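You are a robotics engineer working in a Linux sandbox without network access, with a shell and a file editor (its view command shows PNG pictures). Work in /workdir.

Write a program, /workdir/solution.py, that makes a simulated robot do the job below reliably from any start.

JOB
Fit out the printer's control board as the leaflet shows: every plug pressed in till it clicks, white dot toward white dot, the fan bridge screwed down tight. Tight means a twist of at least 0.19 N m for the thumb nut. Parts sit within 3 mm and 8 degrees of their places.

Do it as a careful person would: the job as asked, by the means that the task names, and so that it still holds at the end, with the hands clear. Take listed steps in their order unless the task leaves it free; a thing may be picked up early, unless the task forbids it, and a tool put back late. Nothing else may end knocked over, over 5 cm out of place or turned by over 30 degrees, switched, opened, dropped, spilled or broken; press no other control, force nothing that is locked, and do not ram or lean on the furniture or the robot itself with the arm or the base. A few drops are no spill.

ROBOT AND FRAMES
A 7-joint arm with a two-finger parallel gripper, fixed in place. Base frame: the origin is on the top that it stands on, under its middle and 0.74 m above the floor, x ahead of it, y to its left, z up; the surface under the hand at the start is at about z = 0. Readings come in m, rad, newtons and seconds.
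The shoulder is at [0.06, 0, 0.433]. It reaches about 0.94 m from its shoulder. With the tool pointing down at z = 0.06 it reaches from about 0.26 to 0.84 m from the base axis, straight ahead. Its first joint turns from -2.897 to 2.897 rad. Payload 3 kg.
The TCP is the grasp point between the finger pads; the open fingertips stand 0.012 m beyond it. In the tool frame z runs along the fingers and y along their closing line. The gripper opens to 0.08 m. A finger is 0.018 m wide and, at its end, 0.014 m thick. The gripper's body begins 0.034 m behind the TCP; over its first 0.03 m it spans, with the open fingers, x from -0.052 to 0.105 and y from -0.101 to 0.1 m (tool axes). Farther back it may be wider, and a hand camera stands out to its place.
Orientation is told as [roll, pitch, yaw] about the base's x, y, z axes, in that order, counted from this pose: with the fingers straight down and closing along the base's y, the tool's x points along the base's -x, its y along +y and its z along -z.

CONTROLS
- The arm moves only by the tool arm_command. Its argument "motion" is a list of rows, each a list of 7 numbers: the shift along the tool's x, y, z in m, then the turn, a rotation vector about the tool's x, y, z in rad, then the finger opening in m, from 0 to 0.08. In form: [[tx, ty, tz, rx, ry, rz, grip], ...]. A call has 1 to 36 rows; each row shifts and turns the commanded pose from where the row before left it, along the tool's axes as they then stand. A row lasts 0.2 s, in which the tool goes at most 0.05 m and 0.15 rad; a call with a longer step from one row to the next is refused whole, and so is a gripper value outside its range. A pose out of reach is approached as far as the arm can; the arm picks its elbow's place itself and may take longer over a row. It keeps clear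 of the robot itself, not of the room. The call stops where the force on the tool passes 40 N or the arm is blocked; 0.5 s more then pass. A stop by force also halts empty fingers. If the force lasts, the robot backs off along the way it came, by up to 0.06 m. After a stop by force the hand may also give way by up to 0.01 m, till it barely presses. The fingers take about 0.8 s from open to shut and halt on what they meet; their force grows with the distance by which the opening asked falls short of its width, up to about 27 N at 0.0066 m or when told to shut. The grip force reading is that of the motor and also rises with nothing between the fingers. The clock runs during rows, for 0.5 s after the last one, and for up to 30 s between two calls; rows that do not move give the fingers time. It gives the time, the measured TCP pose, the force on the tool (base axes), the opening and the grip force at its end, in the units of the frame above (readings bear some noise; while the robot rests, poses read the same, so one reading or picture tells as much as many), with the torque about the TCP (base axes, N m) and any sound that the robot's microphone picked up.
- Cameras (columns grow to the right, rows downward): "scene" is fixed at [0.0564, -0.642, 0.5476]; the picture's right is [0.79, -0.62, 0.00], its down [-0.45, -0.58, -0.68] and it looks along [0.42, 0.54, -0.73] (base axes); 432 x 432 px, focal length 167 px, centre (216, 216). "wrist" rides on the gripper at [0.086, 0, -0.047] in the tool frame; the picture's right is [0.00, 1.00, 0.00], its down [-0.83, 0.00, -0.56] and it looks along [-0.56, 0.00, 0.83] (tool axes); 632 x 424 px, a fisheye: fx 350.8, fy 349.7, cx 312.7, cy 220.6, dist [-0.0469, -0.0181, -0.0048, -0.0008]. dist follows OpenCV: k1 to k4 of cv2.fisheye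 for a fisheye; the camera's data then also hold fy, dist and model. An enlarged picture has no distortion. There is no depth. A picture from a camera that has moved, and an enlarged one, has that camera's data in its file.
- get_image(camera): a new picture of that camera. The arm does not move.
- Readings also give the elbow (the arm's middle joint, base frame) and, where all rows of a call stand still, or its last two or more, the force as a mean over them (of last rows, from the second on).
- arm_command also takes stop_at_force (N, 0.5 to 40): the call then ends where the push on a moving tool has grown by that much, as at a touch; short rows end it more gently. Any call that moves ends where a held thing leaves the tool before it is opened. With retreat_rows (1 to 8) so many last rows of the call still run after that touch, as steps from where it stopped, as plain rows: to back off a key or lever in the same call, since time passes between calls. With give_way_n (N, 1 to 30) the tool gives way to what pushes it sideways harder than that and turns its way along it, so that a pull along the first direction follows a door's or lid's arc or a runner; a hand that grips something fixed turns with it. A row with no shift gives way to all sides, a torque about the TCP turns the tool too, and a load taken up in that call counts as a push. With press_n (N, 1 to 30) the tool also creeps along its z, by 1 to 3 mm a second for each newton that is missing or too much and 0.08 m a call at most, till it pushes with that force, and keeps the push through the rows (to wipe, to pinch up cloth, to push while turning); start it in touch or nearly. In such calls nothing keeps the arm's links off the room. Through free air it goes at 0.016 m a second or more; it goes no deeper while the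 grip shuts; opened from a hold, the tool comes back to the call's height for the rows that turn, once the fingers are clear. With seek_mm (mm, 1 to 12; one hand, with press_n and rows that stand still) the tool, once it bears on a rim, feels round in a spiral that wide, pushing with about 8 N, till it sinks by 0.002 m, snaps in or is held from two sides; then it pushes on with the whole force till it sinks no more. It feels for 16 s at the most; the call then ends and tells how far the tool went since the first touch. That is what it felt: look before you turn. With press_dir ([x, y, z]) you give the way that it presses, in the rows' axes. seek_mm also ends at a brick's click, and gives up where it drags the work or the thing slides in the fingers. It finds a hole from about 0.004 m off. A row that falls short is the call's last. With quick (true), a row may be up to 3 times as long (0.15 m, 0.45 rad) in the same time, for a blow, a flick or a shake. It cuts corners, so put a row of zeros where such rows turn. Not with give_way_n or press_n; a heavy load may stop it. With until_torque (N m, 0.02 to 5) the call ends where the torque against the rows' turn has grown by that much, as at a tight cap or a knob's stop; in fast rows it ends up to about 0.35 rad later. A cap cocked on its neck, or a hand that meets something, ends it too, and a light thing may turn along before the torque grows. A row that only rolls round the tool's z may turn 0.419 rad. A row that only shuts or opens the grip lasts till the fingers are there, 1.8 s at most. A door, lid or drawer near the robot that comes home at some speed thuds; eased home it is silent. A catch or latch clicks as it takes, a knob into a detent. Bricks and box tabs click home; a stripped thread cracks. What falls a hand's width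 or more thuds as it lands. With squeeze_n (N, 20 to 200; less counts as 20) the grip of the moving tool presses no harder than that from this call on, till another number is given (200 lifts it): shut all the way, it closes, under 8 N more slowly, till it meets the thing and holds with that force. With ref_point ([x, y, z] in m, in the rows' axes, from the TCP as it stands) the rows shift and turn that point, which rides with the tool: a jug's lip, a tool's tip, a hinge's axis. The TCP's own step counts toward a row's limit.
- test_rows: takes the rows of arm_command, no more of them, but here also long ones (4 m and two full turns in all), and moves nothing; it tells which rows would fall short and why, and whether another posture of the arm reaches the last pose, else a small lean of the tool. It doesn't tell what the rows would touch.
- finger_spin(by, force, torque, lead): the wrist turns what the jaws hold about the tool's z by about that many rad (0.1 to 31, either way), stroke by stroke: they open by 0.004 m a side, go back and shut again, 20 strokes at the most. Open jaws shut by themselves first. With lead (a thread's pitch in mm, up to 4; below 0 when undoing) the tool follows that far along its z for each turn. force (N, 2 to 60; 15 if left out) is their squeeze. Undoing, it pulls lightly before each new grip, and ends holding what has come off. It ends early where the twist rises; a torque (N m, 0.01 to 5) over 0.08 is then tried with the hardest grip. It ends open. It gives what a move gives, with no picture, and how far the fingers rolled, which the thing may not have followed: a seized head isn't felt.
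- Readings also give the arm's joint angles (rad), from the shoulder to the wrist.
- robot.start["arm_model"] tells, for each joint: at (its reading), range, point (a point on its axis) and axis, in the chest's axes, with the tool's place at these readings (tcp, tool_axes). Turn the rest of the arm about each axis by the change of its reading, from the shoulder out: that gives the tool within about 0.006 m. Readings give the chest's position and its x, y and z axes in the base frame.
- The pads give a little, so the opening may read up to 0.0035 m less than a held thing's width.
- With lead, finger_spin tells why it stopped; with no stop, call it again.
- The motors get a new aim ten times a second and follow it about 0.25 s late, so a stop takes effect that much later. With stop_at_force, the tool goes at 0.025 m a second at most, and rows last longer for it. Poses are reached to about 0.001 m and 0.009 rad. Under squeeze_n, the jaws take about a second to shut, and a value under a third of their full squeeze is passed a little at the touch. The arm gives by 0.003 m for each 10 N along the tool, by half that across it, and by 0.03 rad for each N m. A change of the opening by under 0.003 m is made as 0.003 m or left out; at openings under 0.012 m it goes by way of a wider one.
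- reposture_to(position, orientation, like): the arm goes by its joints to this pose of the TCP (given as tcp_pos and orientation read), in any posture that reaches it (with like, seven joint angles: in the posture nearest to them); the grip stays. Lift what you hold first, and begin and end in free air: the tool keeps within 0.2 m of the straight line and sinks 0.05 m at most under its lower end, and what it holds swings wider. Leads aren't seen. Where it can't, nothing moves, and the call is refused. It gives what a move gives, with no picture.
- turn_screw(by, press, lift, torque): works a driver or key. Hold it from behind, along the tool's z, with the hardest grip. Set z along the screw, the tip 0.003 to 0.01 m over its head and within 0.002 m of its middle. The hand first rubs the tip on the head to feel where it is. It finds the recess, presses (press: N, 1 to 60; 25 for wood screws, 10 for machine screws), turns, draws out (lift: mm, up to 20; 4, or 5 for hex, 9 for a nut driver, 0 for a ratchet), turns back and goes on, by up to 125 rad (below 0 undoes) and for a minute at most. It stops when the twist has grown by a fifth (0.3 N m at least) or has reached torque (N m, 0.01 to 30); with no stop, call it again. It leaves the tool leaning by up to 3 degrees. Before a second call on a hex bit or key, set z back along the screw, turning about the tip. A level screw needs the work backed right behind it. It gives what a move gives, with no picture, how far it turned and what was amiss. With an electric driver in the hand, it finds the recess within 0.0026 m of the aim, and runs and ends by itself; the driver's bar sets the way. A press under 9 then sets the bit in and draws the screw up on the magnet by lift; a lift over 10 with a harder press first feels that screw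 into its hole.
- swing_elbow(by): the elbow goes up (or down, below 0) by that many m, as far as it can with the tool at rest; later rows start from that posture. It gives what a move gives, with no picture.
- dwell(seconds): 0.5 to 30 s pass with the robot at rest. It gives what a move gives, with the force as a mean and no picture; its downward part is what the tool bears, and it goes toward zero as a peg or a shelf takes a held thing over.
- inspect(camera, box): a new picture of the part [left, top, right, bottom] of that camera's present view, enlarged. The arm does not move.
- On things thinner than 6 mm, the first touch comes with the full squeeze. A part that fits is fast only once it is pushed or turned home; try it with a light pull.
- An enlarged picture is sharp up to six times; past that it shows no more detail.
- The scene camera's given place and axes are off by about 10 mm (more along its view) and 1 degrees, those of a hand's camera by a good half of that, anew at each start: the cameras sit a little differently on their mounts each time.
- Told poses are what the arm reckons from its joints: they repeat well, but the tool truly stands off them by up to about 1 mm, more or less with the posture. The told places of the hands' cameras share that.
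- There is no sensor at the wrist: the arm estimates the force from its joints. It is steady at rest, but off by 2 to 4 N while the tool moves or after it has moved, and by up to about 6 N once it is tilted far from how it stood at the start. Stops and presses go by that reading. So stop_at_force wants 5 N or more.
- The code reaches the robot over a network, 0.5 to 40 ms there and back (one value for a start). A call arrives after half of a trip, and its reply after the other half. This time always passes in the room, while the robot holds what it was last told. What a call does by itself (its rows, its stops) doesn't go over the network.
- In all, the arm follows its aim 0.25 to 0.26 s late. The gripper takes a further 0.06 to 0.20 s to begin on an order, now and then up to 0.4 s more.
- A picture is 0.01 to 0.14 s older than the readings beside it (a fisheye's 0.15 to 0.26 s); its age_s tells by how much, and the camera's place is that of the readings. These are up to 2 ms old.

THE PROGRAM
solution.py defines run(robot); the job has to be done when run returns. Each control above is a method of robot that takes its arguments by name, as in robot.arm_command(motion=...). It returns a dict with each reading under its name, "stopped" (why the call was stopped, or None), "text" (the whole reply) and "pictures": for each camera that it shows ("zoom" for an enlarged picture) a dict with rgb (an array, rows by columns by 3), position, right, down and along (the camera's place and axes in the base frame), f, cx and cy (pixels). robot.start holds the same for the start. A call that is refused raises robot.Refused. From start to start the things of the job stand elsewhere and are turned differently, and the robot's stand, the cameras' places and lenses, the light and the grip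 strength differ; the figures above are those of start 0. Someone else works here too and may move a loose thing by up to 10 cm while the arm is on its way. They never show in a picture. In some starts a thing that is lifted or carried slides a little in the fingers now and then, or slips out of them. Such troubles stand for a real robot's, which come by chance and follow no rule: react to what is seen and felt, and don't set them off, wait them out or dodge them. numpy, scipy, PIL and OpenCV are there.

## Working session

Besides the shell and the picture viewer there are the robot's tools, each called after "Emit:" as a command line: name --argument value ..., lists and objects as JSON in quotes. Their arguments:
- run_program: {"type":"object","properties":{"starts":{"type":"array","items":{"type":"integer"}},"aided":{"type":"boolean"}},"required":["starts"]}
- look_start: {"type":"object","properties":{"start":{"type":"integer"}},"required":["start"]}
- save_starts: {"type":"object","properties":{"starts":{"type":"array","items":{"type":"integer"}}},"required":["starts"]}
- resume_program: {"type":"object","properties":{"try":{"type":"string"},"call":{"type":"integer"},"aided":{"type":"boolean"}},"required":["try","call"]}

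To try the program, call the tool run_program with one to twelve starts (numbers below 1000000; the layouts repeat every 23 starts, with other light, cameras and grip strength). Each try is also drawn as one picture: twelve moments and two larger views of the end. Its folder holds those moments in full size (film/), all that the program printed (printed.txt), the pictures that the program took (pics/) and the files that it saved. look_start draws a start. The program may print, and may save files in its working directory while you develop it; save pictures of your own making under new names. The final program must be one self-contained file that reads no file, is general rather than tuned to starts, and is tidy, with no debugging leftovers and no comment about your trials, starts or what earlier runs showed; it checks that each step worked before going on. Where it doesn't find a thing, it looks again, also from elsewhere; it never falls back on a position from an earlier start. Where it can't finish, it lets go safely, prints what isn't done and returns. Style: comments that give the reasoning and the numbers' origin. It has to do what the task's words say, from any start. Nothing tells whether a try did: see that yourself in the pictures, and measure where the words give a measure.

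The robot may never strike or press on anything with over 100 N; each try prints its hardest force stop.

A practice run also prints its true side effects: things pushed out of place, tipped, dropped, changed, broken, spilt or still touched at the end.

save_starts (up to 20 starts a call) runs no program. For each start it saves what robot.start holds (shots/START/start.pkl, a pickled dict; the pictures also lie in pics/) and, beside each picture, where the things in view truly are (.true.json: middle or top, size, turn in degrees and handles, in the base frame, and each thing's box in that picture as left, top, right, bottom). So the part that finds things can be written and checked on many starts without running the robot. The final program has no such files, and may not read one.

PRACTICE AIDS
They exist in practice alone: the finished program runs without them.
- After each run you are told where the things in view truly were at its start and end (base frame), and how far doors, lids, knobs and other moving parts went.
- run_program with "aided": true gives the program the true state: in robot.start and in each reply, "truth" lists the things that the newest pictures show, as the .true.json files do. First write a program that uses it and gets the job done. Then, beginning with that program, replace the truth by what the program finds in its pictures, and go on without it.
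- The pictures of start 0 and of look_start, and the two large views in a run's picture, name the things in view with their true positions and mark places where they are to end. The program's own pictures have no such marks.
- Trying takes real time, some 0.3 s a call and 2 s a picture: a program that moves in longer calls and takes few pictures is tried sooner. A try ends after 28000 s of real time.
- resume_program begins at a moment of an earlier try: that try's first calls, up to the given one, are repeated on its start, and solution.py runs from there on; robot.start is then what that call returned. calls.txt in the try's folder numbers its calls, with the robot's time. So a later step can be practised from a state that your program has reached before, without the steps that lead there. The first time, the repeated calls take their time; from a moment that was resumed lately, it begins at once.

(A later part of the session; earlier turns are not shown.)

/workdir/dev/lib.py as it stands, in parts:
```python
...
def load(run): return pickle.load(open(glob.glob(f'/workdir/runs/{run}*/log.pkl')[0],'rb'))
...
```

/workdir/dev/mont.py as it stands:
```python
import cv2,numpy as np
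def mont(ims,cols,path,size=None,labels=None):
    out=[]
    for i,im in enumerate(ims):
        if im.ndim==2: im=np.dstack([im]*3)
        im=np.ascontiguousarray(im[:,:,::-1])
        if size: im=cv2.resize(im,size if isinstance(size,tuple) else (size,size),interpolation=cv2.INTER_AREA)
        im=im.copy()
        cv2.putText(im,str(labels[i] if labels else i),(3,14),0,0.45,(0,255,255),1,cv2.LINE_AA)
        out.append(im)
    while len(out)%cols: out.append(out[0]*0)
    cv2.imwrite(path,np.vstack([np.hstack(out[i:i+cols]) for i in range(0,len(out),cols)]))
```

```bash
cd /workdir; cat src/p4_find.py src/p5_kin.py src/p6_coll.py
```

```text
# ----------------------------------------------------------------------------------------------
# Colours, and finding a part's pose with no first guess
# ----------------------------------------------------------------------------------------------

# Hue (degrees), its tolerance and the least saturation of the parts' colours. The table has the
# heat sinks' hue but at most half their saturation.
HUES = {"blue": (220, 18, 0.58), "purple": (272, 26, 0.35), "yellow": (44, 12, 0.45),
        "orange": (20, 10, 0.5), "red": (356, 12, 0.45), "green": (124, 15, 0.38),
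        "teal": (176, 11, 0.48), "pcb": (142, 22, 0.3)}


def colour_masks(rgb, table):
    """Masks of the named colours; `table` is the table's colour, the measure for the greys."""
    rgb = rgb.astype(np.float32) + 0.5
    hue, saturation, value = cv2.split(cv2.cvtColor(rgb, cv2.COLOR_RGB2HSV))
    masks = {name: (abs((hue - middle + 180) % 360 - 180) < span) & (saturation > least) & (value > 22)
             for name, (middle, span, least) in HUES.items()}
    tint = math.log(table[2] / table[0])
    coloured = np.any([masks[name] for name in HUES], axis=0) & (value * saturation > 14)
    blueness = np.log(rgb[..., 2] / rgb[..., 0])
    masks["black"] = ~coloured & ((value < 0.25 * table[2]) | ((value < 0.8 * table[2]) & (blueness < tint - 0.17)))
    masks["white"] = ~coloured & (value > 0.55 * table[2]) & (blueness < tint - 0.2)
    return masks


def sphere(n):
    """n directions spread evenly."""
    z = 1 - (2 * np.arange(n) + 1) / n
    a = np.arange(n) * math.pi * (3 - math.sqrt(5))
    return np.c_[np.sqrt(1 - z * z) * np.cos(a), np.sqrt(1 - z * z) * np.sin(a), z]


class Gallery:
    """Small colour-label pictures of a shape from all sides, centred on its main colour."""

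    SIZE = 40

    def __init__(self, shape, main):
        self.shape, self.main = shape, main
        self.colours = sorted(set(shape.colours) - {"any"}, key=lambda name: (name != main, name))
        self.pitch = 1.2 * norm(shape.high - shape.low) / self.SIZE
        steps = (np.arange(self.SIZE) - (self.SIZE - 1) / 2) * self.pitch
        self.grid = np.stack([*np.meshgrid(steps, steps), np.zeros((self.SIZE,) * 2)], -1).reshape(-1, 3)
        self.sides = [swing(Z, direction) for direction in sphere(260)]
        self.anchors, pictures = [], []
        for R in self.sides:
            anchor = shape.middle
            for _ in range(2):
                origins = anchor + self.grid @ R.T
                labels = self.labels(origins, np.tile(R[:, 2], (len(origins), 1)))
                centred, anchor = anchor, origins[labels[0]].mean(0) if labels[0].any() else anchor
            self.anchors.append(centred)
            pictures.append(labels.ravel())
        self.pictures = np.array(pictures, np.float32)

    def labels(self, origins, directions):
        names = np.array(self.shape.colours + [""])[self.shape.first_hit(origins, directions)]
        return np.array([names == name for name in self.colours])

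    def sampled(self, view, points, table):
        """The view's colours at these points, as labels() gives the shape's."""
        pixels = view.project(points).astype(np.float32).reshape(-1, self.SIZE ** 2, 2)
        masks = colour_masks(cv2.remap(view.smooth, pixels, None, cv2.INTER_LINEAR), table)
        return np.stack([masks[name] for name in self.colours], 1)

    def guesses(self, view, centre, table, count):
        """The most different poses that explain the blob of the main colour round `centre`."""
        frames = [swing(Z, centre - view.eye) @ about(Z, a) for a in range(0, 360, 8)]
        seen = self.sampled(view, centre + np.array([self.grid @ F.T for F in frames]), table)
        weight = np.where(np.arange(len(self.colours)) == 0, 1, 0.6)[:, None].astype(np.float32)
        scores = self.pictures @ ((seen - np.float32(0.5)) * weight).reshape(len(frames), -1).T
        found = []
        for flat in np.argsort(-scores, axis=None)[:600]:
            i, j = divmod(flat, len(frames))
            R = frames[j] @ self.sides[i].T
            if all(np.trace(R.T @ T[:3, :3]) < 1 + 2 * math.cos(math.radians(22)) for T in found):
                found.append(pose(R, centre - R @ self.anchors[i]))
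                if len(found) == count:
                    break
        return found

    def agreement(self, T, view, table):
        """How well the shape at T explains the view's colours (0..1)."""
        centre = apply(T, self.shape.middle)
        points = centre + self.grid @ swing(Z, centre - view.eye).T
        shown = view.shows(points)
        want = self.labels(apply(inverse(T), points), unit(points - view.eye) @ T[:3, :3]) & shown
        seen = self.sampled(view, points, table)[0] & shown
        return (want & seen).sum() / max((want.any(0) | seen[0]).sum(), 1)
# ----------------------------------------------------------------------------------------------
# The arm's kinematics
# ----------------------------------------------------------------------------------------------

# Link vectors of robot.start["arm_model"] with all joints turned back to zero. There the joint
# axes are z, y, z, y, z, y, z and the tool's axes are the base's.
SHOULDER = np.array([60.0, 0, 433])
UPPER_ARM = np.array([82.5, 0, 316])
FOREARM = np.array([-82.5, 0, 384])
WRIST_TO_TCP = np.array([-88.0, 0, 207])
JOINT_LOW = np.array([-2.862, -1.728, -2.862, 0.105, -2.862, -0.576, -3.648])
JOINT_HIGH = np.array([2.862, 1.728, 2.862, 3.037, 2.862, 3.124, 2.077])
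FINGERS_DOWN = np.diag([-1.0, 1, -1])


def _spin(angles, i, j):
    R = np.zeros(np.shape(angles) + (3, 3))
    R[..., 3 - i - j, 3 - i - j] = 1
    R[..., i, i] = R[..., j, j] = np.cos(angles)
    R[..., j, i] = np.sin(angles)
    R[..., i, j] = -R[..., j, i]
    return R


def spin_y(angles):
    return _spin(angles, 2, 0)


def spin_z(angles):
    return _spin(angles, 0, 1)


def forward(q):
    """Tool pose, elbow and wrist for joint angles q."""
    R = spin_z(q[0]) @ spin_y(q[1]) @ spin_z(q[2])
    elbow = SHOULDER + R @ UPPER_ARM
    R = R @ spin_y(q[3])
    wrist = elbow + R @ FOREARM
    R = R @ spin_z(q[4]) @ spin_y(q[5])
    return pose(R @ spin_z(q[6]), wrist + R @ WRIST_TO_TCP), elbow, wrist


_ROLLS = np.arange(JOINT_LOW[6] + 0.03, JOINT_HIGH[6] - 0.02, 0.04)
_UNROLL = spin_z(-_ROLLS)


def postures(T):
    """All joint postures that reach the tool pose T, in closed form for each last-joint angle."""
    R6 = T[:3, :3] @ _UNROLL
    v6 = (T[:3, 3] - SHOULDER) @ R6 - WRIST_TO_TCP      # shoulder to wrist, in link 6's axes
    upper, fore = norm(UPPER_ARM), norm(FOREARM)
    bend = ((v6 ** 2).sum(1) - upper ** 2 - fore ** 2) / (2 * upper * fore)
    stretched = math.asin(UPPER_ARM[0] / upper) - math.asin(FOREARM[0] / fore)
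    q4 = stretched + np.arccos(np.clip(bend, -1, 1))
    v4 = UPPER_ARM @ spin_y(q4) + FOREARM               # the same line in the forearm's axes
    ratio = v4[:, 2] / np.hypot(v6[:, 0], v6[:, 2])
    i = np.repeat(np.flatnonzero((abs(bend) < 1) & (abs(ratio) < 1)), 2)
    if not len(i):
        return np.zeros((0, 7))
    R6, v6, q4, v4 = R6[i], v6[i], q4[i], v4[i]
    q6 = np.resize([1, -1], len(i)) * np.arccos(ratio[i]) - np.arctan2(v6[:, 0], v6[:, 2])
    v5 = np.einsum("nij,nj->ni", spin_y(q6), v6)
    q5 = np.arctan2(0, v4[:, 0]) - np.arctan2(v5[:, 1], v5[:, 0])
    R3 = R6 @ spin_y(-q6) @ spin_z(-q5) @ spin_y(-q4)
    q = np.c_[np.arctan2(R3[:, 1, 2], R3[:, 0, 2]), np.arccos(np.clip(R3[:, 2, 2], -1, 1)),
              np.arctan2(R3[:, 2, 1], -R3[:, 2, 0]), q4, q5, q6, _ROLLS[i]]
    q = np.vstack([q, q * [1, -1, 1, 1, 1, 1, 1] + [math.pi, 0, math.pi, 0, 0, 0, 0]])
    q[:, :6] = (q[:, :6] + math.pi) % (2 * math.pi) - math.pi
    return q[((q > JOINT_LOW + 0.02) & (q < JOINT_HIGH - 0.02)).all(1)]


def strain(q):
    """How awkward a posture is: joints near their stops, the arm stretched, the elbow swung out."""
    room = np.minimum(q - JOINT_LOW, JOINT_HIGH - q)
    return (3 * (np.maximum(1 - room / 0.35, 0) ** 2).sum(-1)
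            + 3 * np.maximum((1.0 - q[..., 3]) / 0.5, 0) ** 2
            + 0.5 * q[..., 2] ** 2 + 0.15 * q[..., 4] ** 2)
# ----------------------------------------------------------------------------------------------
# Clearance between the robot and the room. A box is a row: centre, axes (by columns), half
# sizes, and a padding all round.
# ----------------------------------------------------------------------------------------------

def box(low, high, padding=0.0, T=np.eye(4)):
    low, high = np.array(low, float), np.array(high, float)
    return np.r_[apply(T, (low + high) / 2), T[:3, :3].ravel(), abs(high - low) / 2, padding]


def placed(boxes, T):
    out = boxes.copy()
    out[:, :3] = apply(T, boxes[:, :3])
    out[:, 3:12] = (T[:3, :3] @ boxes[:, 3:12].reshape(-1, 3, 3)).reshape(-1, 9)
    return out


def gap(first, second, enough=25.0):
    """The smallest gap between two sets of boxes, by separating axes; at most `enough`."""
    A, B = first[:, 3:12].reshape(-1, 3, 3), second[:, 3:12].reshape(-1, 3, 3)
    A2, B2 = A * first[:, None, 12:15], B * second[:, None, 12:15]
    rough = (abs(first[:, None, :3] - second[:, :3]) - abs(A2).sum(2)[:, None] - abs(B2).sum(2)).max(2)
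    padding = first[:, None, 15] + second[:, 15]
    i, j = np.nonzero(rough - padding < enough)
    if not len(i):
        return enough
    a, b = A[i].transpose(0, 2, 1), B[j].transpose(0, 2, 1)
    between = first[i, :3] - second[j, :3]
    crossed = np.cross(a[:, :, None], b[:, None]).reshape(-1, 9, 3) + 1e-6 * a[:, :1]
    axes = unit(np.concatenate([a, b, crossed, between[:, None] + 1e-6], 1))
    gaps = abs(axes @ between[..., None])[..., 0] - abs(axes @ np.concatenate([A2[i], B2[j]], 2)).sum(2)
    return min(enough, (gaps.max(1) - padding[i, j]).min())


# The hand in the tool frame, measured in enlarged side views of it.
TIP, FINGER_HALF = 12.3, 9.3
HAND = np.array([
    box((-21, -102, -52), (21, 102, -34), 2), box((-26, -103, -75), (26, 103, -52), 2),
    box((-32, -104, -126), (32, 104, -75), 2),
    box((-52, -17, -83), (-26, 17, -45), 2),                                # block opposite the camera
    box((-12, -13, -12), (12, 13, 12), 2, pose(about(Y, -34.3), (92, 0, -66))),   # camera
    box((26, -7, -100), (85, 7, -68), 2),                                   # its bracket
    box((-25, -85, -150), (25, 85, -120), 20), box((0, 0, -245), (0, 0, -170), 54)])

# The table; the plate that the arm stands on, which overhangs it; the arm's own trunk.
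TABLE = np.array([box((-2000, -2000, -100), (2000, 2000, 0))])
STAND = np.array([box((-300, -130, 72), (147, 222, 103), 4), box((-300, -95, 0), (100, 185, 72)),
                  box((-20, 0, 100), (60, 0, 170), 75), box((60, 0, 100), (60, 0, 440), 75)])


def fingers(opening, closed=None):
    """The fingers at this opening, or all that they sweep in closing from there to `closed`."""
    inner, outer = (opening if closed is None else closed) / 2, opening / 2
    steps = ((FINGER_HALF, 14.5, -8, TIP), (10.5, 21, -18, -8), (10.5, 27, -34, -18))
    return np.array([[0, side * (inner + outer + thick) / 2, (z0 + z1) / 2, *np.eye(3).ravel(),
                      half, (outer + thick - inner) / 2, (z1 - z0) / 2, 0]
                     for half, thick, z0, z1 in steps for side in (-1, 1)])


def forearm(q):
    """The tool pose for joint angles q, and boxes round the forearm and the wrist's cross joint."""
    T, elbow, wrist = forward(q)
    across = unit(np.cross(T[:3, 2], T[:3, 3] - wrist))
    along = unit(elbow - wrist - across * ((elbow - wrist) @ across))
    frame = pose(np.c_[np.cross(across, along), across, along], wrist)
    return T, np.array([box((0, -70, 0), (0, 70, 130), 58, frame), box((0, 0, 130), (0, 0, 390), 85, frame)])
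```

```bash
cd /workdir; cat src/p7_arm.py dev/lib.py dev/models.py solution.py
```

```text
# ----------------------------------------------------------------------------------------------
# Moving the arm and taking pictures
# ----------------------------------------------------------------------------------------------

CAMERA_AT = np.array([86.0, 0, -47])        # in the tool frame
CAMERA_ALONG = np.array([-0.5637, 0, 0.826])
SHARPEST = 6.0                              # enlargement beyond which no more detail shows


class Mishap(Exception):
    """A step did not work out; the caller looks at what is there now and plans again."""


class Arm:
    def __init__(self, robot):
        self.robot = robot
        self.reading = robot.start
        self.aim = self.pose                # the commanded pose, from which rows count
        self.grip = self.width              # the commanded opening
        self.load = np.zeros((0, 16))       # boxes of what is held, in the tool frame
        self.mount = np.eye(4)
        self.heard = ""
        self.obstacles = lambda: np.vstack([TABLE, STAND])
        self.wide = View(robot.start["pictures"]["wrist"])
        self.camera_in_tool = inverse(self.pose) @ self.wide.told

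    @property
    def pose(self):
        roll, pitch, yaw = self.reading["orientation"]
        return pose(turn(yaw * Z) @ turn(pitch * Y) @ turn(roll * X) @ FINGERS_DOWN,
                    1000 * np.array(self.reading["tcp_pos"]))

    @property
    def joints(self):
        return np.array(self.reading["joint angles"])

    @property
    def width(self):
        return 1000 * self.reading["width"]

    @property
    def force(self):
        return np.array(self.reading["contact_force"])

    def call(self, control, **arguments):
        """Run a control that moves; gives why it stopped early, or None."""
        self.reading = getattr(self.robot, control)(**arguments)
        self.heard += " ".join(line for line in self.reading["text"].splitlines() if "sound" in line or "hear" in line)
        if self.reading["stopped"]:
            self.aim = self.pose
        return self.reading["stopped"]

    def line(self, goal, step=25.0, **options):
        """Move straight to the pose `goal`, `step` mm a row."""
        distance, angle = apart(self.aim, goal)
        n = min(36, max(1, math.ceil(distance / step), math.ceil(angle / 7)))
        shift = (goal[:3, 3] - self.aim[:3, 3]) / n
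        spin = turn_vector(self.aim[:3, :3].T @ goal[:3, :3]) / n
        rows = [[*(shift @ self.aim[:3, :3] @ turn(i * spin) / 1000), *spin, self.grip / 1000] for i in range(n)]
        self.aim = goal
        return self.call("arm_command", motion=np.array(rows).tolist(), **options)

    def shift(self, by, step=25.0, **options):
        return self.line(shifted(self.aim, by), step, **options)

    def rest(self, rows=1, **options):
        return self.call("arm_command", motion=[[0, 0, 0, 0, 0, 0, float(self.grip) / 1000]] * rows, **options)

    def set_grip(self, opening):
        if abs(opening - self.grip) > 0.1:
            self.grip = opening
            self.rest()

    def body(self, opening=None):
        """Boxes of all that rides with the tool."""
        return np.vstack([HAND, fingers(max(self.grip, self.width) if opening is None else opening), self.load])

    def best_posture(self, T, obstacles, near=None, pull=0.25):
        """The easiest posture for T whose forearm is clear, and its cost; or (None, inf)."""
        options = postures(T)
        near = self.joints if near is None else near
        costs = strain(options) + pull * norm(options - near, axis=1)
        for i in np.argsort(costs)[:40:8]:
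            if gap(forearm(options[i])[1], obstacles, 5) > 0:
                return options[i], costs[i]
        return None, math.inf

    def _leg_ok(self, a, b, body, obstacles, room):
        """Whether the joint-space line from a to b is clear and stays near the tool's straight line."""
        n = max(3, math.ceil(abs(b - a).max() / 0.05))
        start, end = forward(a)[0][:3, 3], forward(b)[0][:3, 3]
        for share in sorted(np.arange(1, n + 1) / n, key=lambda s: (s * 4) % 1):
            T, links = forearm(a + share * (b - a))
            bulge = norm(T[:3, 3] - start - share * (end - start))
            if bulge > (70 if len(self.load) else 150) or T[2, 3] < min(start[2], end[2]) - 40:
                return False
            if gap(np.vstack([placed(body, T), links]), obstacles, room) < room:
                return False
        return True

    def _legs(self, a, b, check, depth):
        """Postures that lead from a to b, halving the way and pulling its middle onto the line."""
        if check(a, b):
            return [b]
        if depth == 0:
            return None
        middle = (a + b) / 2
        ends = np.array([forward(q)[0][:3, 3] - SHOULDER for q in (a, b)])
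        point = ends.mean(0)
        point[:2] *= max(1, min(norm(ends[:, :2], axis=1).mean(), 330) / norm(point[:2]))   # round the trunk
        options = postures(pose(forward(middle)[0][:3, :3], point + SHOULDER + 5 * depth * Z))
        if len(options) and abs(options - middle).max(1).min() < 0.8:
            middle = options[norm(options - middle, axis=1).argmin()]
        first = self._legs(a, middle, check, depth - 1)
        second = first and self._legs(middle, b, check, depth - 1)
        return first + second if second else None

    def route(self, start, goal):
        """The lowest clear list of postures from `start` to `goal`, or None."""
        body, obstacles = self.body(), self.obstacles()
        ends = [gap(np.vstack([placed(body, T), links]), obstacles) for T, links in map(forearm, (start, goal))]
        room = min(12, 0.6 * min(ends) - 1 if min(ends) > 0 else min(ends) - 1)

        def raised(q, level):
            T = forward(q)[0]
            out = (T[:3, 3] - SHOULDER) * [1, 1, 0]
            rise = max(0, level - T[2, 3])
            inward = np.clip(norm(out) - np.clip(norm(out), 350, 650), -rise, rise)
            options = postures(shifted(T, rise * Z - inward * unit(out)))
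            return options[norm(options - q, axis=1).argmin()] if rise and len(options) else q

        for level, depth in ((0, 2), (110, 2), (170, 3), (260, 3), (380, 3)):
            stops, path = [start, raised(start, level), raised(goal, level), goal], []
            for a, b in zip(stops, stops[1:]):
                if a is not b:
                    legs = self._legs(a, b, lambda p, q: self._leg_ok(p, q, body, obstacles, room), depth)
                    if legs is None:
                        break
                    path += legs
            else:
                return path
        return None

    def travel(self, goal, posture=None):
        """Go to the pose `goal` through free air."""
        if posture is None:
            posture = self.best_posture(goal, self.obstacles())[0]
        path = posture is not None and self.route(self.joints, posture)
        if not path:
            raise Mishap("no clear way to the next pose")
        for q in path:
            self.aim = goal if q is path[-1] else forward(q)[0]
            R = self.aim[:3, :3] @ FINGERS_DOWN
            angles = [math.atan2(R[2, 1], R[2, 2]), -math.asin(np.clip(R[2, 0], -1, 1)), math.atan2(R[1, 0], R[0, 0])]
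            try:
                stopped = self.call("reposture_to", position=(self.aim[:3, 3] / 1000).tolist(),
                                    orientation=angles, like=q.tolist())
            except self.robot.Refused as refusal:
                self.aim, stopped = self.pose, str(refusal)
            if stopped:
                raise Mishap(stopped)

    def sight(self, tool=None):
        """The wrist camera at this tool pose, as a view that is good for its geometry only."""
        view = copy.copy(self.wide)
        view.told = (self.pose if tool is None else tool) @ self.camera_in_tool
        view.remount(self.mount)
        return view

    def picture(self):
        view = View(self.robot.get_image(camera="wrist")["pictures"]["wrist"], self.mount)
        view.screens = [(finger_shape(self.width), self.pose)]
        return view

    def close_up(self, points, wide=None):
        """An enlarged picture that takes in these points: the wrist's, or that of the view `wide`."""
        camera, mount = ("scene", np.eye(4)) if wide else ("wrist", self.mount)
        wide = wide or self.sight()
        pixels, size = wide.project(points), np.array(wide.rgb.shape[1::-1])
        middle = np.clip((pixels.min(0) + pixels.max(0)) / 2, 20, size - 20)
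        half = max(np.ptp(pixels, axis=0).max() / 2, 0.42 * size[0] / SHARPEST)
        window = np.r_[np.maximum(middle - half, 0), np.minimum(middle + half, size)].round().astype(int)
        view = View(self.robot.inspect(camera=camera, box=window.tolist())["pictures"]["zoom"], mount)
        view.screens = [(finger_shape(self.width), self.pose)]
        return view
import sys,glob,pickle,os,time,json
sys.path.insert(0,'/workdir/dev')
for _f in sorted(glob.glob('/workdir/src/p*.py')): exec(compile(open(_f).read(),_f,'exec'))
from mont import mont
np.set_printoptions(suppress=True,linewidth=200,precision=2)
def draw(view,shape,T,im=None,up=1,col=None):
    if im is None: im=cv2.resize(view.rgb,None,fx=up,fy=up,interpolation=cv2.INTER_CUBIC)
    idx=shown_edges(shape,T,view)
    if len(idx):
        p,a,o,s=match_edges(shape,T,view,idx,0.12)
        for u,q in zip(view.project(p),s):
            cv2.circle(im,tuple(int(v) for v in ((u+.5)*up-.5)*16),14,col or ((255,255,0) if q>.4 else (255,0,0)),-1,cv2.LINE_AA,4)
    return im
def fit_dims(model,par,groups,free,sigmas,spacing=1.0,fixpose=False,verbose=True):
    """groups: list of [T,[views]]; fits poses and named dims"""
    from types import SimpleNamespace as NS
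    par=dict(par); par0=dict(par)
    for sg in sigmas:
        sh=mk(model(NS(**par)),spacing); dP=[]
        for k in free:
            c=np.vstack([v for _,v in model(NS(**{**par,k:par[k]+.01}))]); d=(c-sh.corners)/.01
            dP.append(d[sh.ends[:,0]]*(1-sh.share)+d[sh.ends[:,1]]*sh.share)
        dP=np.array(dP); n=len(free); N=n+6*len(groups); H=np.eye(N)*.05; H[:n,:n]+=np.eye(n)*1; g=np.zeros(N); S=[]; E=[]
        for gi,(T,vs) in enumerate(groups):
            for v in vs:
                idx=shown_edges(sh,T,v)
                if not len(idx): continue
                p,a,o,s=match_edges(sh,T,v,idx,sg); S.append(s.mean()); E.append(np.sqrt((s*o*o).sum()/s.sum()))
                J=np.c_[np.einsum('kij,ij->ik',dP[:,idx],a@T[:3,:3]),a,np.cross(p-T[:3,3],a)]
                ii=np.r_[0:n,n+6*gi:n+6*gi+6]; H[np.ix_(ii,ii)]+=J.T@(J*s[:,None]); g[ii]+=J.T@(s*o)
        d=np.linalg.solve(H,g)
        for i,k in enumerate(free): par[k]+=d[i]
        for gi,G in enumerate(groups): G[0]=nudged(G[0],d[n+6*gi:n+6*gi+6])
    if verbose:
        print('score',np.round(S,2),'rms',np.mean(E).round(3)); print(', '.join('%s=%.2f'%(k,par[k]) for k in par))
    return par,mk(model(NS(**par)),spacing)
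M0=pose(turn(np.array([2.9,3.2,-6.0])/1000),[1.95,-2.8,4.7])   # mount of start 0
def tri(obs):
    A=np.zeros((3,3)); b=np.zeros(3)
    for v,u in obs:
        d=v.rays(u); P=np.eye(3)-np.outer(d,d); A+=P; b+=P@v.eye
    return np.linalg.solve(A,b)
def load(run): return pickle.load(open(glob.glob(f'/workdir/runs/{run}*/log.pkl')[0],'rb'))
def pic(path,mount=np.eye(4)):
    c=json.load(open(path[:-4]+'.json')); c['rgb']=cv2.imread(path)[:,:,::-1]; return View(c,mount)

def mk(s,spacing=1.0): return Shape([x for x in s if x[0][0]!='_'],spacing,[(x[0][1:],x[1]) for x in s if x[0][0]=='_'])
from lib import *
def sidew(c): return c[:,[2,0,1]]   # extrude along x: outline in (y,z)
def m_driver(p,c='blue'):
    o=lambda b:outline(p.bw-2*b,p.bd-2*b,key=p.key)
    return [('black',stack((o(p.bc),0),(o(0),p.bz),(o(0),p.bh))),('purple',block(p.pw,p.pd,p.bh,p.ph,bevel=p.pb)),
      (c,block(p.hw,p.hd,p.ph,p.hh,0,p.hy))]+[(c,block(p.ft,p.fd,p.hh,p.top,s*p.fx,p.hy)) for s in(-1,1)]+[
      ('white',prism(circle(p.dr,p.dx,p.dy,12),p.ph,p.ph+p.dh)),('_'+c,block(2*p.fx,p.fd-.2,p.hh,p.top-.1,0,p.hy))]
def m_green(p):
    o=lambda b:outline(p.bw-2*b,p.bd-2*b,key=p.key)
    return [('green',stack((o(p.bc),0),(o(0),p.bz),(o(0),p.bh))),('green',block(p.w,p.d,p.bh,p.top,0,p.y,p.b)),
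      ('white',prism(circle(p.dr,p.dx,p.dy,12),p.top,p.top+p.dh))]+[('any',prism(circle(p.sr,s*p.sx,p.sy,8),p.top,p.top+p.sh)) for s in(-1,1)][:0]+[
      ('black',block(p.hw,.1,p.h0,p.h1,s*p.hx,p.y-p.d/2-.05)) for s in(-1,1)]
def m_relay(p):
    o=lambda b:outline(p.bw-2*b,p.bd-2*b,key=p.key)
    return [('black',stack((o(p.bc),0),(o(0),p.bz),(o(0),p.bh))),('orange',block(p.w,p.d,p.bh,p.top,0,0,p.b)),
      ('white',prism(circle(p.dr,p.dx,p.dy,12),p.top,p.top+p.dh))]
def m_fuse(p,c='red'):
    return [('white',stack((outline(p.bw-2*p.bx,p.bd-2*p.bc,0,s*p.by),0),(outline(p.bw,p.bd,0,s*p.by),p.bz),(outline(p.bw,p.bd,0,s*p.by),p.bh))) for s in(-1,1)]+[(c,block(p.w,p.d,p.bh,p.top,0,0,p.b))]
def m_radio(p):
    o=lambda b:outline(p.bw-2*b,p.bd-2*b,key=p.key)
    return [('black',stack((o(p.bc),0),(o(0),p.bz),(o(0),p.bh))),('blue',block(p.w,p.d,p.bh,p.top,p.x,0,p.b)),('white',block(p.cw,p.cd,p.c0,p.c1,p.cx,0,p.cb)),
      ('black',block(p.kw,p.kd,p.k0,p.k1,p.kx,0)),('white',sidew(prism(circle(p.dr,p.dy,p.dz,12),p.x-p.dh,p.x+p.dh)))]+[('yellow',block(.05,p.aw,p.a0,p.a1,p.x-p.w/2-.05,p.ay+i*p.ast)) for i in range(5)]
def rr(w,d,r):
    a=np.radians(np.arange(0,91,22.5)); q=np.c_[w/2-r+r*np.cos(a),d/2-r+r*np.sin(a)]
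    return np.vstack([q*s for s in((1,1),(-1,1),(1,-1),(-1,-1))])
def m_stick(p):
    return [('white',block(p.bw,p.bd,0,p.bh)),('teal',stack((rr(p.w,p.d,p.r),p.bh),(rr(p.w,p.d,p.r),p.t0),(rr(p.w2,p.d2,p.r2),p.top)))]
def m_spacer(p):
    return [('white',stack((circle(p.r-p.b),0),(circle(p.r),p.b),(circle(p.r),p.h-p.b),(circle(p.r-p.b),p.h))),('any',prism(circle(p.hr),-.03,p.h+.03))]
def m_nut(p):
    return [('yellow',prism(circle(p.r),0,p.h)),('any',prism(circle(p.hr),-.03,p.h+.03))]
def m_bridge(p):
    return [('orange',block(p.w,p.d,0,p.t))]+[('any',prism(circle(p.hr,s*p.hx),-.03,p.t+.03)) for s in(-1,1)]+[('black',prism(rr(p.fw,p.fw,p.fr)+[i*p.fx,0],p.t,p.top)) for i in(-1,0,1)]+[('white',prism(circle(p.ur,i*p.fx),p.top,p.top+.03)) for i in(-1,0,1)]
PAR=dict(
 driver=dict(bw=12.5,bd=19,key=3.5,bc=.6,bz=1,bh=7.8,pw=17,pd=25,ph=9.4,pb=.3,hw=13,hd=13,hh=11.4,hy=-1,ft=.9,fd=13,fx=5.8,top=22.4,dr=1.5,dx=5.5,dy=9.5,dh=.3),
 green=dict(bw=12,bd=9,key=2.5,bc=.6,bz=1,bh=7.8,w=15,d=15,top=21.5,y=0,b=.8,dr=1.4,dx=4.5,dy=4.5,dh=.3,hw=4.5,h0=11.5,h1=17.5,hx=3.6,sr=2,sx=3.6,sy=-2,sh=.6),
 relay=dict(bw=12,bd=16,key=3.5,bc=.6,bz=1,bh=5.8,w=17,d=22,top=23.8,b=.8,dr=1.5,dx=5.5,dy=8,dh=.3),
 fuse=dict(bw=1.2,bx=.2,bd=5.2,bc=.6,by=4.6,bz=1,bh=6.6,w=5,d=19,top=18.6,b=.7),
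 radio=dict(bw=6,bd=19,key=2,bc=.6,bz=1,bh=7.8,w=1.6,d=24,top=39.8,x=0,b=.3,cw=2.6,cd=20,c0=11,c1=30,cx=-2.1,cb=.5,kw=2.6,kd=20,k0=11,k1=30,kx=2.1,dr=1.5,dy=9,dz=35.5,dh=1.1,aw=1.2,a0=32.5,a1=38,ay=-8.5,ast=3),
 stick=dict(bw=4.5,bd=12,bh=11,w=8,d=18,r=3,t0=40,w2=6,d2=15,r2=2,top=42),
 spacer=dict(r=8,b=.7,h=34,hr=3.8),nut=dict(r=12.2,h=14,hr=3.3),
 bridge=dict(w=220,d=44,t=4,hr=3.5,hx=96,fw=40,fr=3,fx=46,top=14,ur=8))
MOD=dict(blue=(m_driver,'driver','blue'),gold=(lambda p:m_driver(p,'yellow'),'driver','yellow'),green=(m_green,'green','green'),relay=(m_relay,'relay','orange'),red=(m_fuse,'fuse','red'),yellow=(lambda p:m_fuse(p,'yellow'),'fuse','yellow'),wifi=(m_radio,'radio','blue'),stick=(m_stick,'stick','teal'),spacer=(m_spacer,'spacer','white'),nut=(m_nut,'nut','yellow'),bridge=(m_bridge,'bridge','orange'))
import sys,time; sys.path.insert(0,'/workdir/dev')
from lib import *
def run(robot):
    a=Arm(robot); a.mount=M0
    B=pose(about(Z,-45),[424.5,-283.3,0])
    a.obstacles=lambda:np.vstack([TABLE,STAND,box((-400,-290,0),(400,150,60),0,B),box((-160,130,0),(320,400,280),0,B)])
    a.set_grip(20)
    for pit in (-30,-45,-52,-58,-64,25,32,38,44):
        T=pose(about(Z,-135 if pit>0 else -45)@about(Y,pit)@FINGERS_DOWN,apply(B,[120,-380,90]))
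        if pit>0: T=pose(about(Z,-45)@about(Y,pit)@FINGERS_DOWN,apply(B,[120,-380,90]))
        t=time.time()
        try: a.travel(T)
        except Mishap as e: print(pit,e); continue
        g=gap(placed(a.body(),T),TABLE,200)
        a.shift(-(g-14)*Z)
        s=a.shift(-24*Z,1.5,stop_at_force=5); a.rest(2)
        P=a.pose
        print(pit,'z',P[2,3],'gaps',np.array([gap(placed(b[None],P),TABLE,200)+b[15] for b in a.body()[[0,2,3,4,8]]]),a.force,a.reading['wrist_torque'],a.joints,bool(s),round(time.time()-t,1))
        a.line(T)
```

View /workdir/start0/pics/000_scene.png

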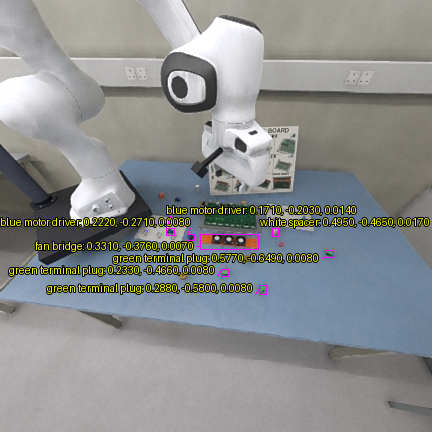

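View /workdir/start0/pics/000_wrist.png

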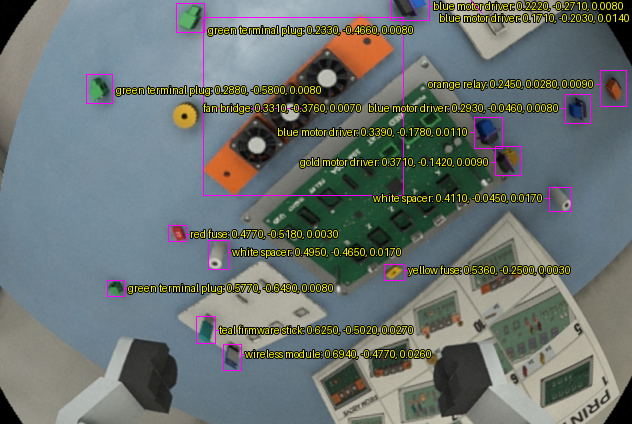

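```bash
cd /workdir; cat dev/t_parts.py dev/t_board.py dev/t_board2.py dev/ex.py dev/mont.py; ls shots/0 shots/0/pics; cat shots/0/pics/*scene.true.json | head -c 3000
```

```text
from models import *
from types import SimpleNamespace as NS
P=[l for l in load('005') if 'board' not in l['name']]; L8=load('008')
items=[(P[i]['name'],[P[i],P[i+1]]) for i in range(0,18,2)]+[('green',[P[23]]),('relay',[L8[5]]),('wifi',L8[12:15]+[P[21]]),('stick',L8[15:18]+[P[19]]),('bridge',L8[8:10])]
table=np.array([105,130,155.]); G={}
for name,ls in items:
    V=[View(l['c'],M0) for l in ls]; m,k,col=MOD[name]; sh=mk(m(NS(**PAR[k])),1.2 if k!='bridge' else 3)
    t0=time.time(); gal=Gallery(sh,col); t1=time.time(); cs=[]
    for v in V:
        mask=colour_masks(v.smooth,table)[col]; y,x=np.nonzero(mask); s=np.hypot(x-316,y-316)<(260 if k!='bridge' else 999); cs.append((v,(x[s].mean(),y[s].mean())))
    c=tri(cs) if len(V)>1 else V[0].on_level(cs[0][1],9)
    R=[]
    for T in gal.guesses(V[0],c,table,10):
        T,s=fit(sh,T,V,[1.5,1.2,1,.8,.6,.5,.4,.3,.2,.15]); R.append((s+np.mean([gal.agreement(T,v,table) for v in V]),s,T))
    R.sort(key=lambda r:-r[0]); T=R[0][2]
    print(name,'%.1f %.1f'%(t1-t0,time.time()-t1),np.round([r[0] for r in R[:5]],2),round(R[0][1],2),apply(T,sh.middle),'up',T[2,:3],'tilt %.0f'%angle_between(T[:3,2],Z))
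    G.setdefault(k,[m,[]])[1].append([T,V])
ims=[]
fixed=dict(driver='pd',green='d',relay='d',fuse='d',radio='d',stick='d',spacer='h',nut='h',bridge='hx')
for k,(m,g) in G.items():
    print(k); par,sh=fit_dims(m,PAR[k],g,[x for x in PAR[k] if x!=fixed[k]],[.4,.3,.3,.2,.2,.15,.15,.1,.1,.1],.7)
    for T,V in g[:1]: ims+=[draw(v,sh,T)[70:-70,70:-70] for v in V[:2]]
mont(ims[:15],5,'../pics/a.jpg',390)
from lib import *
from types import SimpleNamespace as NS
L=pickle.load(open('/workdir/runs/007_start0/log.pkl','rb'))
par=dict(W=220,D=140,dx=0,ds=32,dy=35,dw=16.4,dd=23.6,dh=6.5,ddx=9,ddy=16.5,dr=1.5,gx=-66,gs=26,gy=-40,gw=17.4,gd=13.4,gh=7.5,gdx=8.6,gdy=11.2,f1=-12,f2=10,fy=-40,fw=5.4,fd=19.5,fh=6,rx=37.5,ry=-40,rw=16.4,rd=20.4,rh=6,rdx=9.3,rdy=14.5,wx=68,wy=-40,ww=10.4,wd=23.4,wh=7,wdx=6,wdy=16,ux=94,uy=-40,uw=8.5,ud=16,uh=11,px=96,pc=0,py=35,pr=3,ph=48,cy=65,cw=13,cd=6.5,ch=6,k1=-100,k2=-88,ky=-3,kh=9,kr=4,pw=254,pd=172,pz=-3,pz0=-6,t=-1.6)
def model(p):
    s=[('pcb',block(p.W,p.D,p.t,0)),('plate',block(p.pw,p.pd,p.pz0,p.pz))]
    def dot(x,y): s.append(('white',prism(circle(p.dr,x,y,16),0,.02)))
    for i in range(-2,3):
        x=p.dx+i*p.ds; s.append(('black',block(p.dw,p.dd,0,p.dh,x,p.dy))); dot(x+p.ddx,p.dy+p.ddy); s.append(('white',block(p.cw,p.cd,0,p.ch,x,p.cy)))
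    for i in (-1,0,1):
        x=p.gx+i*p.gs; s.append(('green',block(p.gw,p.gd,0,p.gh,x,p.gy))); dot(x+p.gdx,p.gy+p.gdy)
    for x in (p.f1,p.f2): s.append(('black',block(p.fw,p.fd,0,p.fh,x,p.fy)))
    s.append(('black',block(p.rw,p.rd,0,p.rh,p.rx,p.ry))); dot(p.rx+p.rdx,p.ry+p.rdy)
    s.append(('black',block(p.ww,p.wd,0,p.wh,p.wx,p.wy))); dot(p.wx+p.wdx,p.wy+p.wdy)
    s.append(('white',block(p.uw,p.ud,0,p.uh,p.ux,p.uy)))
    for k in (-1,1): s.append(('white',prism(circle(p.pr,p.pc+k*p.px,p.py),0,p.ph)))
    for k in (p.k1,p.k2): s.append(('white',prism(circle(p.kr,k,p.ky),0,p.kh)))
    return s
sh=Shape(model(NS(**par)),2.5)
V=[View(l['c']) for l in L]
T0=pose(about(Z,-45.25),np.array([422,-288,13.5])+about(Z,-45)@[2,9,0])
t=time.time()
T,s=fit(sh,T0,[V[0]],[2,2,1.5,1,1,.7,.5,.4,.3]); print(T,s,time.time()-t)
Ts=[T]
def solve(n):
    def res(z):
        M=pose(turn(z[3:6]/1000),z[:3]); B=nudged(T0,np.r_[z[6:9],0,0,z[9]/1000]); C=sh.corners[:4]
        return np.concatenate([(apply(V[i].told@M@inverse(V[i].told)@Ts[i],C)-apply(B,C)).ravel() for i in range(n)]+[z[:3]/10,z[3:6]/20,[(z[8]+7)/3]])
    z=least_squares(res,np.zeros(10),diff_step=None).x
    return pose(turn(z[3:6]/1000),z[:3]),nudged(T0,np.r_[z[6:9],0,0,z[9]/1000]),z
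for i in range(1,len(V)):
    M,B,z=solve(i); v=V[i]
    T,s=fit(sh,v.told@inverse(M)@inverse(v.told)@B,[v],[4,3,2,2,1.5,1,1,.7,.5,.4,.3][(i>8)*4:]); Ts.append(T); print(round(s,2),end=' ')
print(z)
G=[[T,[v]] for T,v in zip(Ts,V)]
par,sh=fit_dims(model,par,G,[k for k in par if k not in('ds',)],[1,1,.8,.6,.5,.4,.3,.3,.2,.2,.15,.15,.15],2)
pickle.dump((par,[g[0] for g in G]),open('/workdir/dev/board.pkl','wb'))
mont([draw(V[i],sh,G[i][0]) for i in (13,16,22,25,26,28)],3,'/workdir/pics/a.jpg')
from lib import *
from types import SimpleNamespace as NS
L=pickle.load(open('/workdir/runs/007_start0/log.pkl','rb'))
_,Ts=pickle.load(open('/workdir/dev/board.pkl','rb'))
par=dict(W=220,D=140,dx=0,ds=32,dy=35,dw=17,dd=24,dh=7,dt=2.2,dc=1.2,de=1.5,ddx=9.2,ddy=16,dr=1.43,gx=-66,gs=26,gy=-40,gw=16.8,gd=13.8,gh=7.5,gt=2.2,gc=1.2,ge=1.5,gdx=9,gdy=11,f1=-12,f2=10,fy=-40,fw=5.6,fd=19.3,fh=6,ft=2.1,fc=1.2,fe=1.5,rx=38,ry=-40,rw=17,rd=21,rh=6,rt=2.2,rc=1.2,re=1.5,rdx=9.1,rdy=14.5,wx=68,wy=-40,ww=10.8,wd=23.8,wh=7,wt=2.2,wc=1.2,we=1.5,wdx=6.1,wdy=16,ux=94,uy=-40,uw=8.4,ud=15.7,uh=10.2,ut=1.6,uc=1.2,ue=1.5,px=96,pc=0,py=35,pr=2.9,pr2=2.9,pr3=2.2,ph1=33,ph2=45,ph=46,cy=64.5,cw=13,cd=6.5,ch=5.7,k1=-100,k2=-88,ky=-3,kh=7.8,kr=4,pw=258,pd=174,pz=-7.5,t=-1.6)
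def sock(x,y,w,d,h,t,c,e):
    prof=[(0,0),(0,h),(t-c,h),(t,h-e),(t,0)]
    return [('black',stack(*[(outline(w-2*i,d-2*i,x,y)[[k-1,k]],z) for i,z in prof])) for k in range(4)]
def model(p):
    s=[('pcb',block(p.W,p.D,p.t,0)),('plate',block(p.pw,p.pd,p.pz-2,p.pz))]
    def dot(x,y): s.append(('white',prism(circle(p.dr,x,y,12),0,.02)))
    for i in range(-2,3):
        x=p.dx+i*p.ds; s+=sock(x,p.dy,p.dw,p.dd,p.dh,p.dt,p.dc,p.de); dot(x+p.ddx,p.dy+p.ddy); s.append(('white',block(p.cw,p.cd,0,p.ch,x,p.cy)))
    for i in (-1,0,1):
        x=p.gx+i*p.gs; s+=sock(x,p.gy,p.gw,p.gd,p.gh,p.gt,p.gc,p.ge); dot(x+p.gdx,p.gy+p.gdy)
    for x in (p.f1,p.f2): s+=sock(x,p.fy,p.fw,p.fd,p.fh,p.ft,p.fc,p.fe)
    s+=sock(p.rx,p.ry,p.rw,p.rd,p.rh,p.rt,p.rc,p.re); dot(p.rx+p.rdx,p.ry+p.rdy)
    s+=sock(p.wx,p.wy,p.ww,p.wd,p.wh,p.wt,p.wc,p.we); dot(p.wx+p.wdx,p.wy+p.wdy)
    s+=sock(p.ux,p.uy,p.uw,p.ud,p.uh,p.ut,p.uc,p.ue)
    for k in (-1,1):
        c=lambda r:circle(r,p.pc+k*p.px,p.py,16)
        s.append(('white',prism(c(p.pr),0,p.ph1))); s.append(('white',stack((c(p.pr2),p.ph1),(c(p.pr2),p.ph2),(c(p.pr3),p.ph))))
    for k in (p.k1,p.k2): s.append(('white',prism(circle(p.kr,k,p.ky),0,p.kh)))
    return s
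V=[View(l['c']) for l in L]
G=[[T,[v]] for T,v in zip(Ts,V)]
par,sh=fit_dims(model,par,G[13:],[k for k in par if k not in('gs','ds','dx','dy')],[.5,.4,.3,.3,.2,.2,.15,.15,.1,.1,.1],1.5)
for g in G: g[0],s=fit(sh,g[0],g[1],[.3,.2,.2,.1,.1,.1]); print(round(s,2),end=' ')
pickle.dump((par,[g[0] for g in G]),open('/workdir/dev/board2.pkl','wb'))
mont([draw(V[i],sh,G[i][0]) for i in (16,22)],2,'/workdir/pics/a.jpg')
Ts=[g[0] for g in G]
m=pickle.load(open('/workdir/shots/0/start.pkl','rb'))['arm_model']
def fk(q):
    p=np.array(m['tcp']); R=np.array(m['tool_axes']).T
    for i in range(6,-1,-1):
        Q=turn(unit(np.array(m['axis'][i]))*(q[i]-m['at'][i]))
        p=Q@(p-m['point'][i])+m['point'][i]; R=Q@R
    return pose(R,(p+[0,0,0.433])*1000)
import ex
C=[sh.points[shown_edges(sh,T,v)] for T,v in zip(Ts,V)]; C=[c[np.linspace(0,len(c)-1,20).astype(int)] for c in C]
def res(z,mode):
    M=pose(turn(z[3:6]/1000),z[:3]); B=nudged(pose(about(Z,-45),[424,-283,9.5]),np.r_[z[6:9],z[9:12]/1000]); o=[]
    for i,v in enumerate(V):
        told=v.told
        q=np.array(L[i]['r']['joint angles'])
        if 'tcp' in mode: p,R=ex.pose(L[i]['r']); told=pose(told[:3,:3],p*1000+R@[85.8,-.3,-46.6])
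        if 'fk' in mode: told=pose(told[:3,:3],apply(fk(q),[85.8,-.3,-46.6]))
        if 'j' in mode: told=fk(q+z[12:19]/1000)@inverse(fk(q))@told
        o.append((apply(told@M@inverse(v.told)@Ts[i],C[i])-apply(B,C[i])).ravel())
    return np.concatenate(o+[z[12:]*.05])
for mode in ('','tcp','fk','j'):
    r=least_squares(res,np.ones(19),args=(mode,),diff_step=1e-3); print('\n',mode,np.sqrt((r.fun**2).mean()).round(3),r.x)
    if mode in ('','j'): print(r.fun[:-7].reshape(29,20,3).mean(1).T.round(1))
import numpy as np, cv2, os, sys, pickle
from scipy.spatial.transform import Rotation as Rot
R0=np.diag([-1.,1,-1])
def pose(r): return np.array(r['tcp_pos']), Rot.from_euler('xyz',r['orientation']).as_matrix()@R0
def Rz(a): return Rot.from_euler('z',a,degrees=True).as_matrix()
def Ry(a): return Rot.from_euler('y',a,degrees=True).as_matrix()
def Rx(a): return Rot.from_euler('x',a,degrees=True).as_matrix()
CAMP=np.array([0.086,0,-0.047]); CAMA=np.array([-0.5637,0,0.826])
def proj(c,P):
    P=np.atleast_2d(P)-c['position']
    x,y,z=P@c['right'],P@c['down'],P@c['along']
    if 'dist' in c:
        r=np.hypot(x,y)+1e-12; t=np.arctan2(r,z); k=c['dist']
        td=t*(1+k[0]*t**2+k[1]*t**4+k[2]*t**6+k[3]*t**8)
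        return np.c_[c['cx']+c['f']*td*x/r,c['cy']+c['fy']*td*y/r]
    return np.c_[c['cx']+c['f']*x/z,c['cy']+c['f']*y/z]
class A:
    def __init__(s,robot):
        s.robot=robot; s.r=robot.start; s.g=0.08; s.log=[]
    def goto(s,p,R,g=None,**kw):
        if g is not None: s.g=g
        p=np.array(p,float)
        p0,Ra=pose(s.r)
        rv=Rot.from_matrix(Ra.T@R).as_rotvec()
        n=int(max(1,np.ceil(np.linalg.norm(p-p0)/0.04),np.ceil(np.linalg.norm(rv)/0.14)))
        rows=[]
        for i in range(n):
            Ri=Ra@Rot.from_rotvec(rv*i/n).as_matrix()
            rows.append([*(Ri.T@(p-p0)/n),*(rv/n),s.g])
        rows+= [[0]*6+[s.g]]*2
        s.r=s.robot.arm_command(motion=[[float(x) for x in q] for q in rows],**kw)
        p1,R1=pose(s.r)
        print('goto',p.round(4),'err',((p1-p)*1000).round(1),(Rot.from_matrix(R1@R.T).as_rotvec()*1000).round(0),s.r['stopped'],s.r['joint angles'],s.r['contact_force'])
        return s.r
    def lookat(s,P,R,d):
        s.goto(np.array(P)-R@(CAMP+CAMA*d),R)
    def pic(s,name=None,cam='wrist'):
        r=s.robot.get_image(camera=cam); c=r['pictures'][cam]
        s.log.append(dict(name=name,c=c,r={k:v for k,v in s.r.items() if k!='pictures'},truth=r.get('truth')))
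        return c
    def zoom(s,box,name=None,cam='wrist'):
        r=s.robot.inspect(camera=cam,box=[int(round(b)) for b in box]); c=r['pictures']['zoom']

        s.log.append(dict(name=name,c=c,box=box,r={k:v for k,v in s.r.items() if k!='pictures'},truth=r.get('truth')))
        return c
    def save(s): pickle.dump(s.log,open('log.pkl','wb'))
import cv2,numpy as np
def mont(ims,cols,path,size=None,labels=None):
    out=[]
    for i,im in enumerate(ims):
        if im.ndim==2: im=np.dstack([im]*3)
        im=np.ascontiguousarray(im[:,:,::-1])
        if size: im=cv2.resize(im,size if isinstance(size,tuple) else (size,size),interpolation=cv2.INTER_AREA)
        im=im.copy()
        cv2.putText(im,str(labels[i] if labels else i),(3,14),0,0.45,(0,255,255),1,cv2.LINE_AA)
        out.append(im)
    while len(out)%cols: out.append(out[0]*0)
    cv2.imwrite(path,np.vstack([np.hstack(out[i:i+cols]) for i in range(0,len(out),cols)]))
shots/0:
pics
start.pkl

shots/0/pics:
000_scene.json
000_scene.png
000_scene.true.json
000_wrist.json
000_wrist.png
000_wrist.true.json
{"time_s": 0.0, "things": [{"name": "fan bridge", "centre": [0.331, -0.376, 0.007], "size": [0.22, 0.044, 0.014], "yaw": -45.0, "tilt": 0, "foot_top_z": [0.0, 0.014], "box": [200, 234, 258, 249]}, {"name": "white spacer", "centre": [0.411, -0.045, 0.017], "size": [0.016, 0.016, 0.034], "yaw": -120.0, "tilt": 0, "foot_top_z": [0.0, 0.034]}, {"name": "white spacer", "centre": [0.495, -0.465, 0.017], "size": [0.016, 0.016, 0.034], "yaw": 52.0, "tilt": 0, "foot_top_z": [0.0, 0.034], "box": [272, 228, 278, 236]}, {"name": "blue motor driver", "centre": [0.222, -0.271, 0.008], "size": [0.017, 0.025, 0.023], "yaw": 120.0, "tilt": 96, "foot_top_z": [-0.001, 0.018], "box": [187, 234, 194, 240]}, {"name": "blue motor driver",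 "centre": [0.339, -0.178, 0.011], "size": [0.017, 0.025, 0.023], "yaw": 153.0, "tilt": 100, "foot_top_z": [-0.002, 0.025]}, {"name": "blue motor driver", "centre": [0.293, -0.046, 0.008], "size": [0.017, 0.025, 0.023], "yaw": -70.0, "tilt": 96, "foot_top_z": [-0.001, 0.018]}, {"name": "blue motor driver", "centre": [0.171, -0.203, 0.014], "size": [0.017, 0.025, 0.023], "yaw": -59.0, "tilt": 96, "foot_top_z": [0.005, 0.024], "box": [166, 228, 174, 235]}, {"name": "gold motor driver", "centre": [0.371, -0.142, 0.009], "size": [0.017, 0.025, 0.023], "yaw": 135.0, "tilt": 100, "foot_top_z": [-0.001, 0.02]}, {"name": "green terminal plug", "centre": [0.233, -0.466, 0.008], "size": [0.015, 0.015, 0.022], "yaw": 148.0, "tilt": 90, "foot_top_z": [0.0, 0.015], "box": [221, 269, 228, 276]}, {"name": "green terminal plug", "centre": [0.577, -0.649, 0.008], "size": [0.015, 0.015, 0.022], "yaw": -82.0, "tilt": 90, "foot_top_z": [0.0, 0.015], "box": [325, 250, 333, 257]}, {"name": "green terminal plug", "centre": [0.288, -0.58, 0.008], "size": [0.015, 0.015, 0.022], "yaw": -158.0, "tilt": 90, "foot_top_z": [0.0, 0.015], "box": [259, 285, 266, 294]}, {"name": "red fuse", "centre": [0.477, -0.518, 0.003], "size": [0.005, 0.019, 0.019], "yaw": -81.0, "tilt": 90, "foot_top_z": [0.0, 0.005]}, {"name": "yellow fuse", "centre": [0.536, -0.25, 0.003], "size": [0.005, 0.019, 0.019], "yaw": 57.0, "tilt": 90, "foot_top_z": [0.0, 0.005]}, {"name": "orange relay", "centre": [0.245, 0.028, 0.009], "size": [0.017, 0.022, 0.024], "yaw": 149.0, "tilt": 90, "foot_top_z": [0.0, 0.017]}, {"name": "wireless module", "centre": [0.694, -0.477, 0.026], "size": [0.007, 0.024, 0.04], "yaw": -50.0, "tilt": 0, "foot_top_z": [0.006, 0.046]}, {"name": "teal firmware stick", "centre": [0.625, -0.502, 0.027], "size":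 [0.008, 0.018, 0.042], "yaw": -50.0, "tilt": 0, "foot_top_z": [0.006, 0.048]}]}
```

```bash
cd /workdir/dev; cat > /tmp/v.py <<'E'
import sys; sys.path.insert(0,'/workdir/dev')
from lib import *
P=[l for l in load('005') if 'board' not in l['name']]; L8=load('008')
print([(i,l['name']) for i,l in enumerate(P)]); print([(i,l['name'],l['c']['rgb'].shape[:2]) for i,l in enumerate(L8)])
ims=[l['c']['rgb'] for l in L8[12:18]]+[P[21]['c']['rgb'],P[19]['c']['rgb']]+[l['c']['rgb'] for l in P if l['name']=='nut']+[L8[5]['c']['rgb'],L8[8]['c']['rgb']]
mont(ims,4,'../pics/a.jpg',420)
E
python /tmp/v.py
```

```text
[(0, 'blue'), (1, 'blue'), (2, 'blue'), (3, 'blue'), (4, 'gold'), (5, 'gold'), (6, 'yellow'), (7, 'yellow'), (8, 'red'), (9, 'red'), (10, 'green'), (11, 'green'), (12, 'green'), (13, 'green'), (14, 'nut'), (15, 'nut'), (16, 'spacer'), (17, 'spacer'), (18, 'stick'), (19, 'stick'), (20, 'wifi'), (21, 'wifi'), (22, 'green'), (23, 'green')]
[(0, 'wide', (424, 632)), (1, 'wide', (424, 632)), (2, 'wide', (424, 632)), (3, 'wide', (424, 632)), (4, 'dholder', (632, 632)), (5, 'relay', (632, 632)), (6, 'relay', (632, 632)), (7, 'relay', (632, 632)), (8, 'bridge', (632, 632)), (9, 'bridge', (632, 632)), (10, 'pholder', (632, 632)), (11, 'pholder', (632, 632)), (12, 'wifi', (632, 632)), (13, 'wifi', (632, 632)), (14, 'wifi', (632, 632)), (15, 'stick', (632, 632)), (16, 'stick', (632, 632)), (17, 'stick', (632, 632)), (18, 'finger', (632, 632)), (19, 'finger', (632, 632)), (20, 'finger', (632, 632)), (21, 'finger', (632, 632))]
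```

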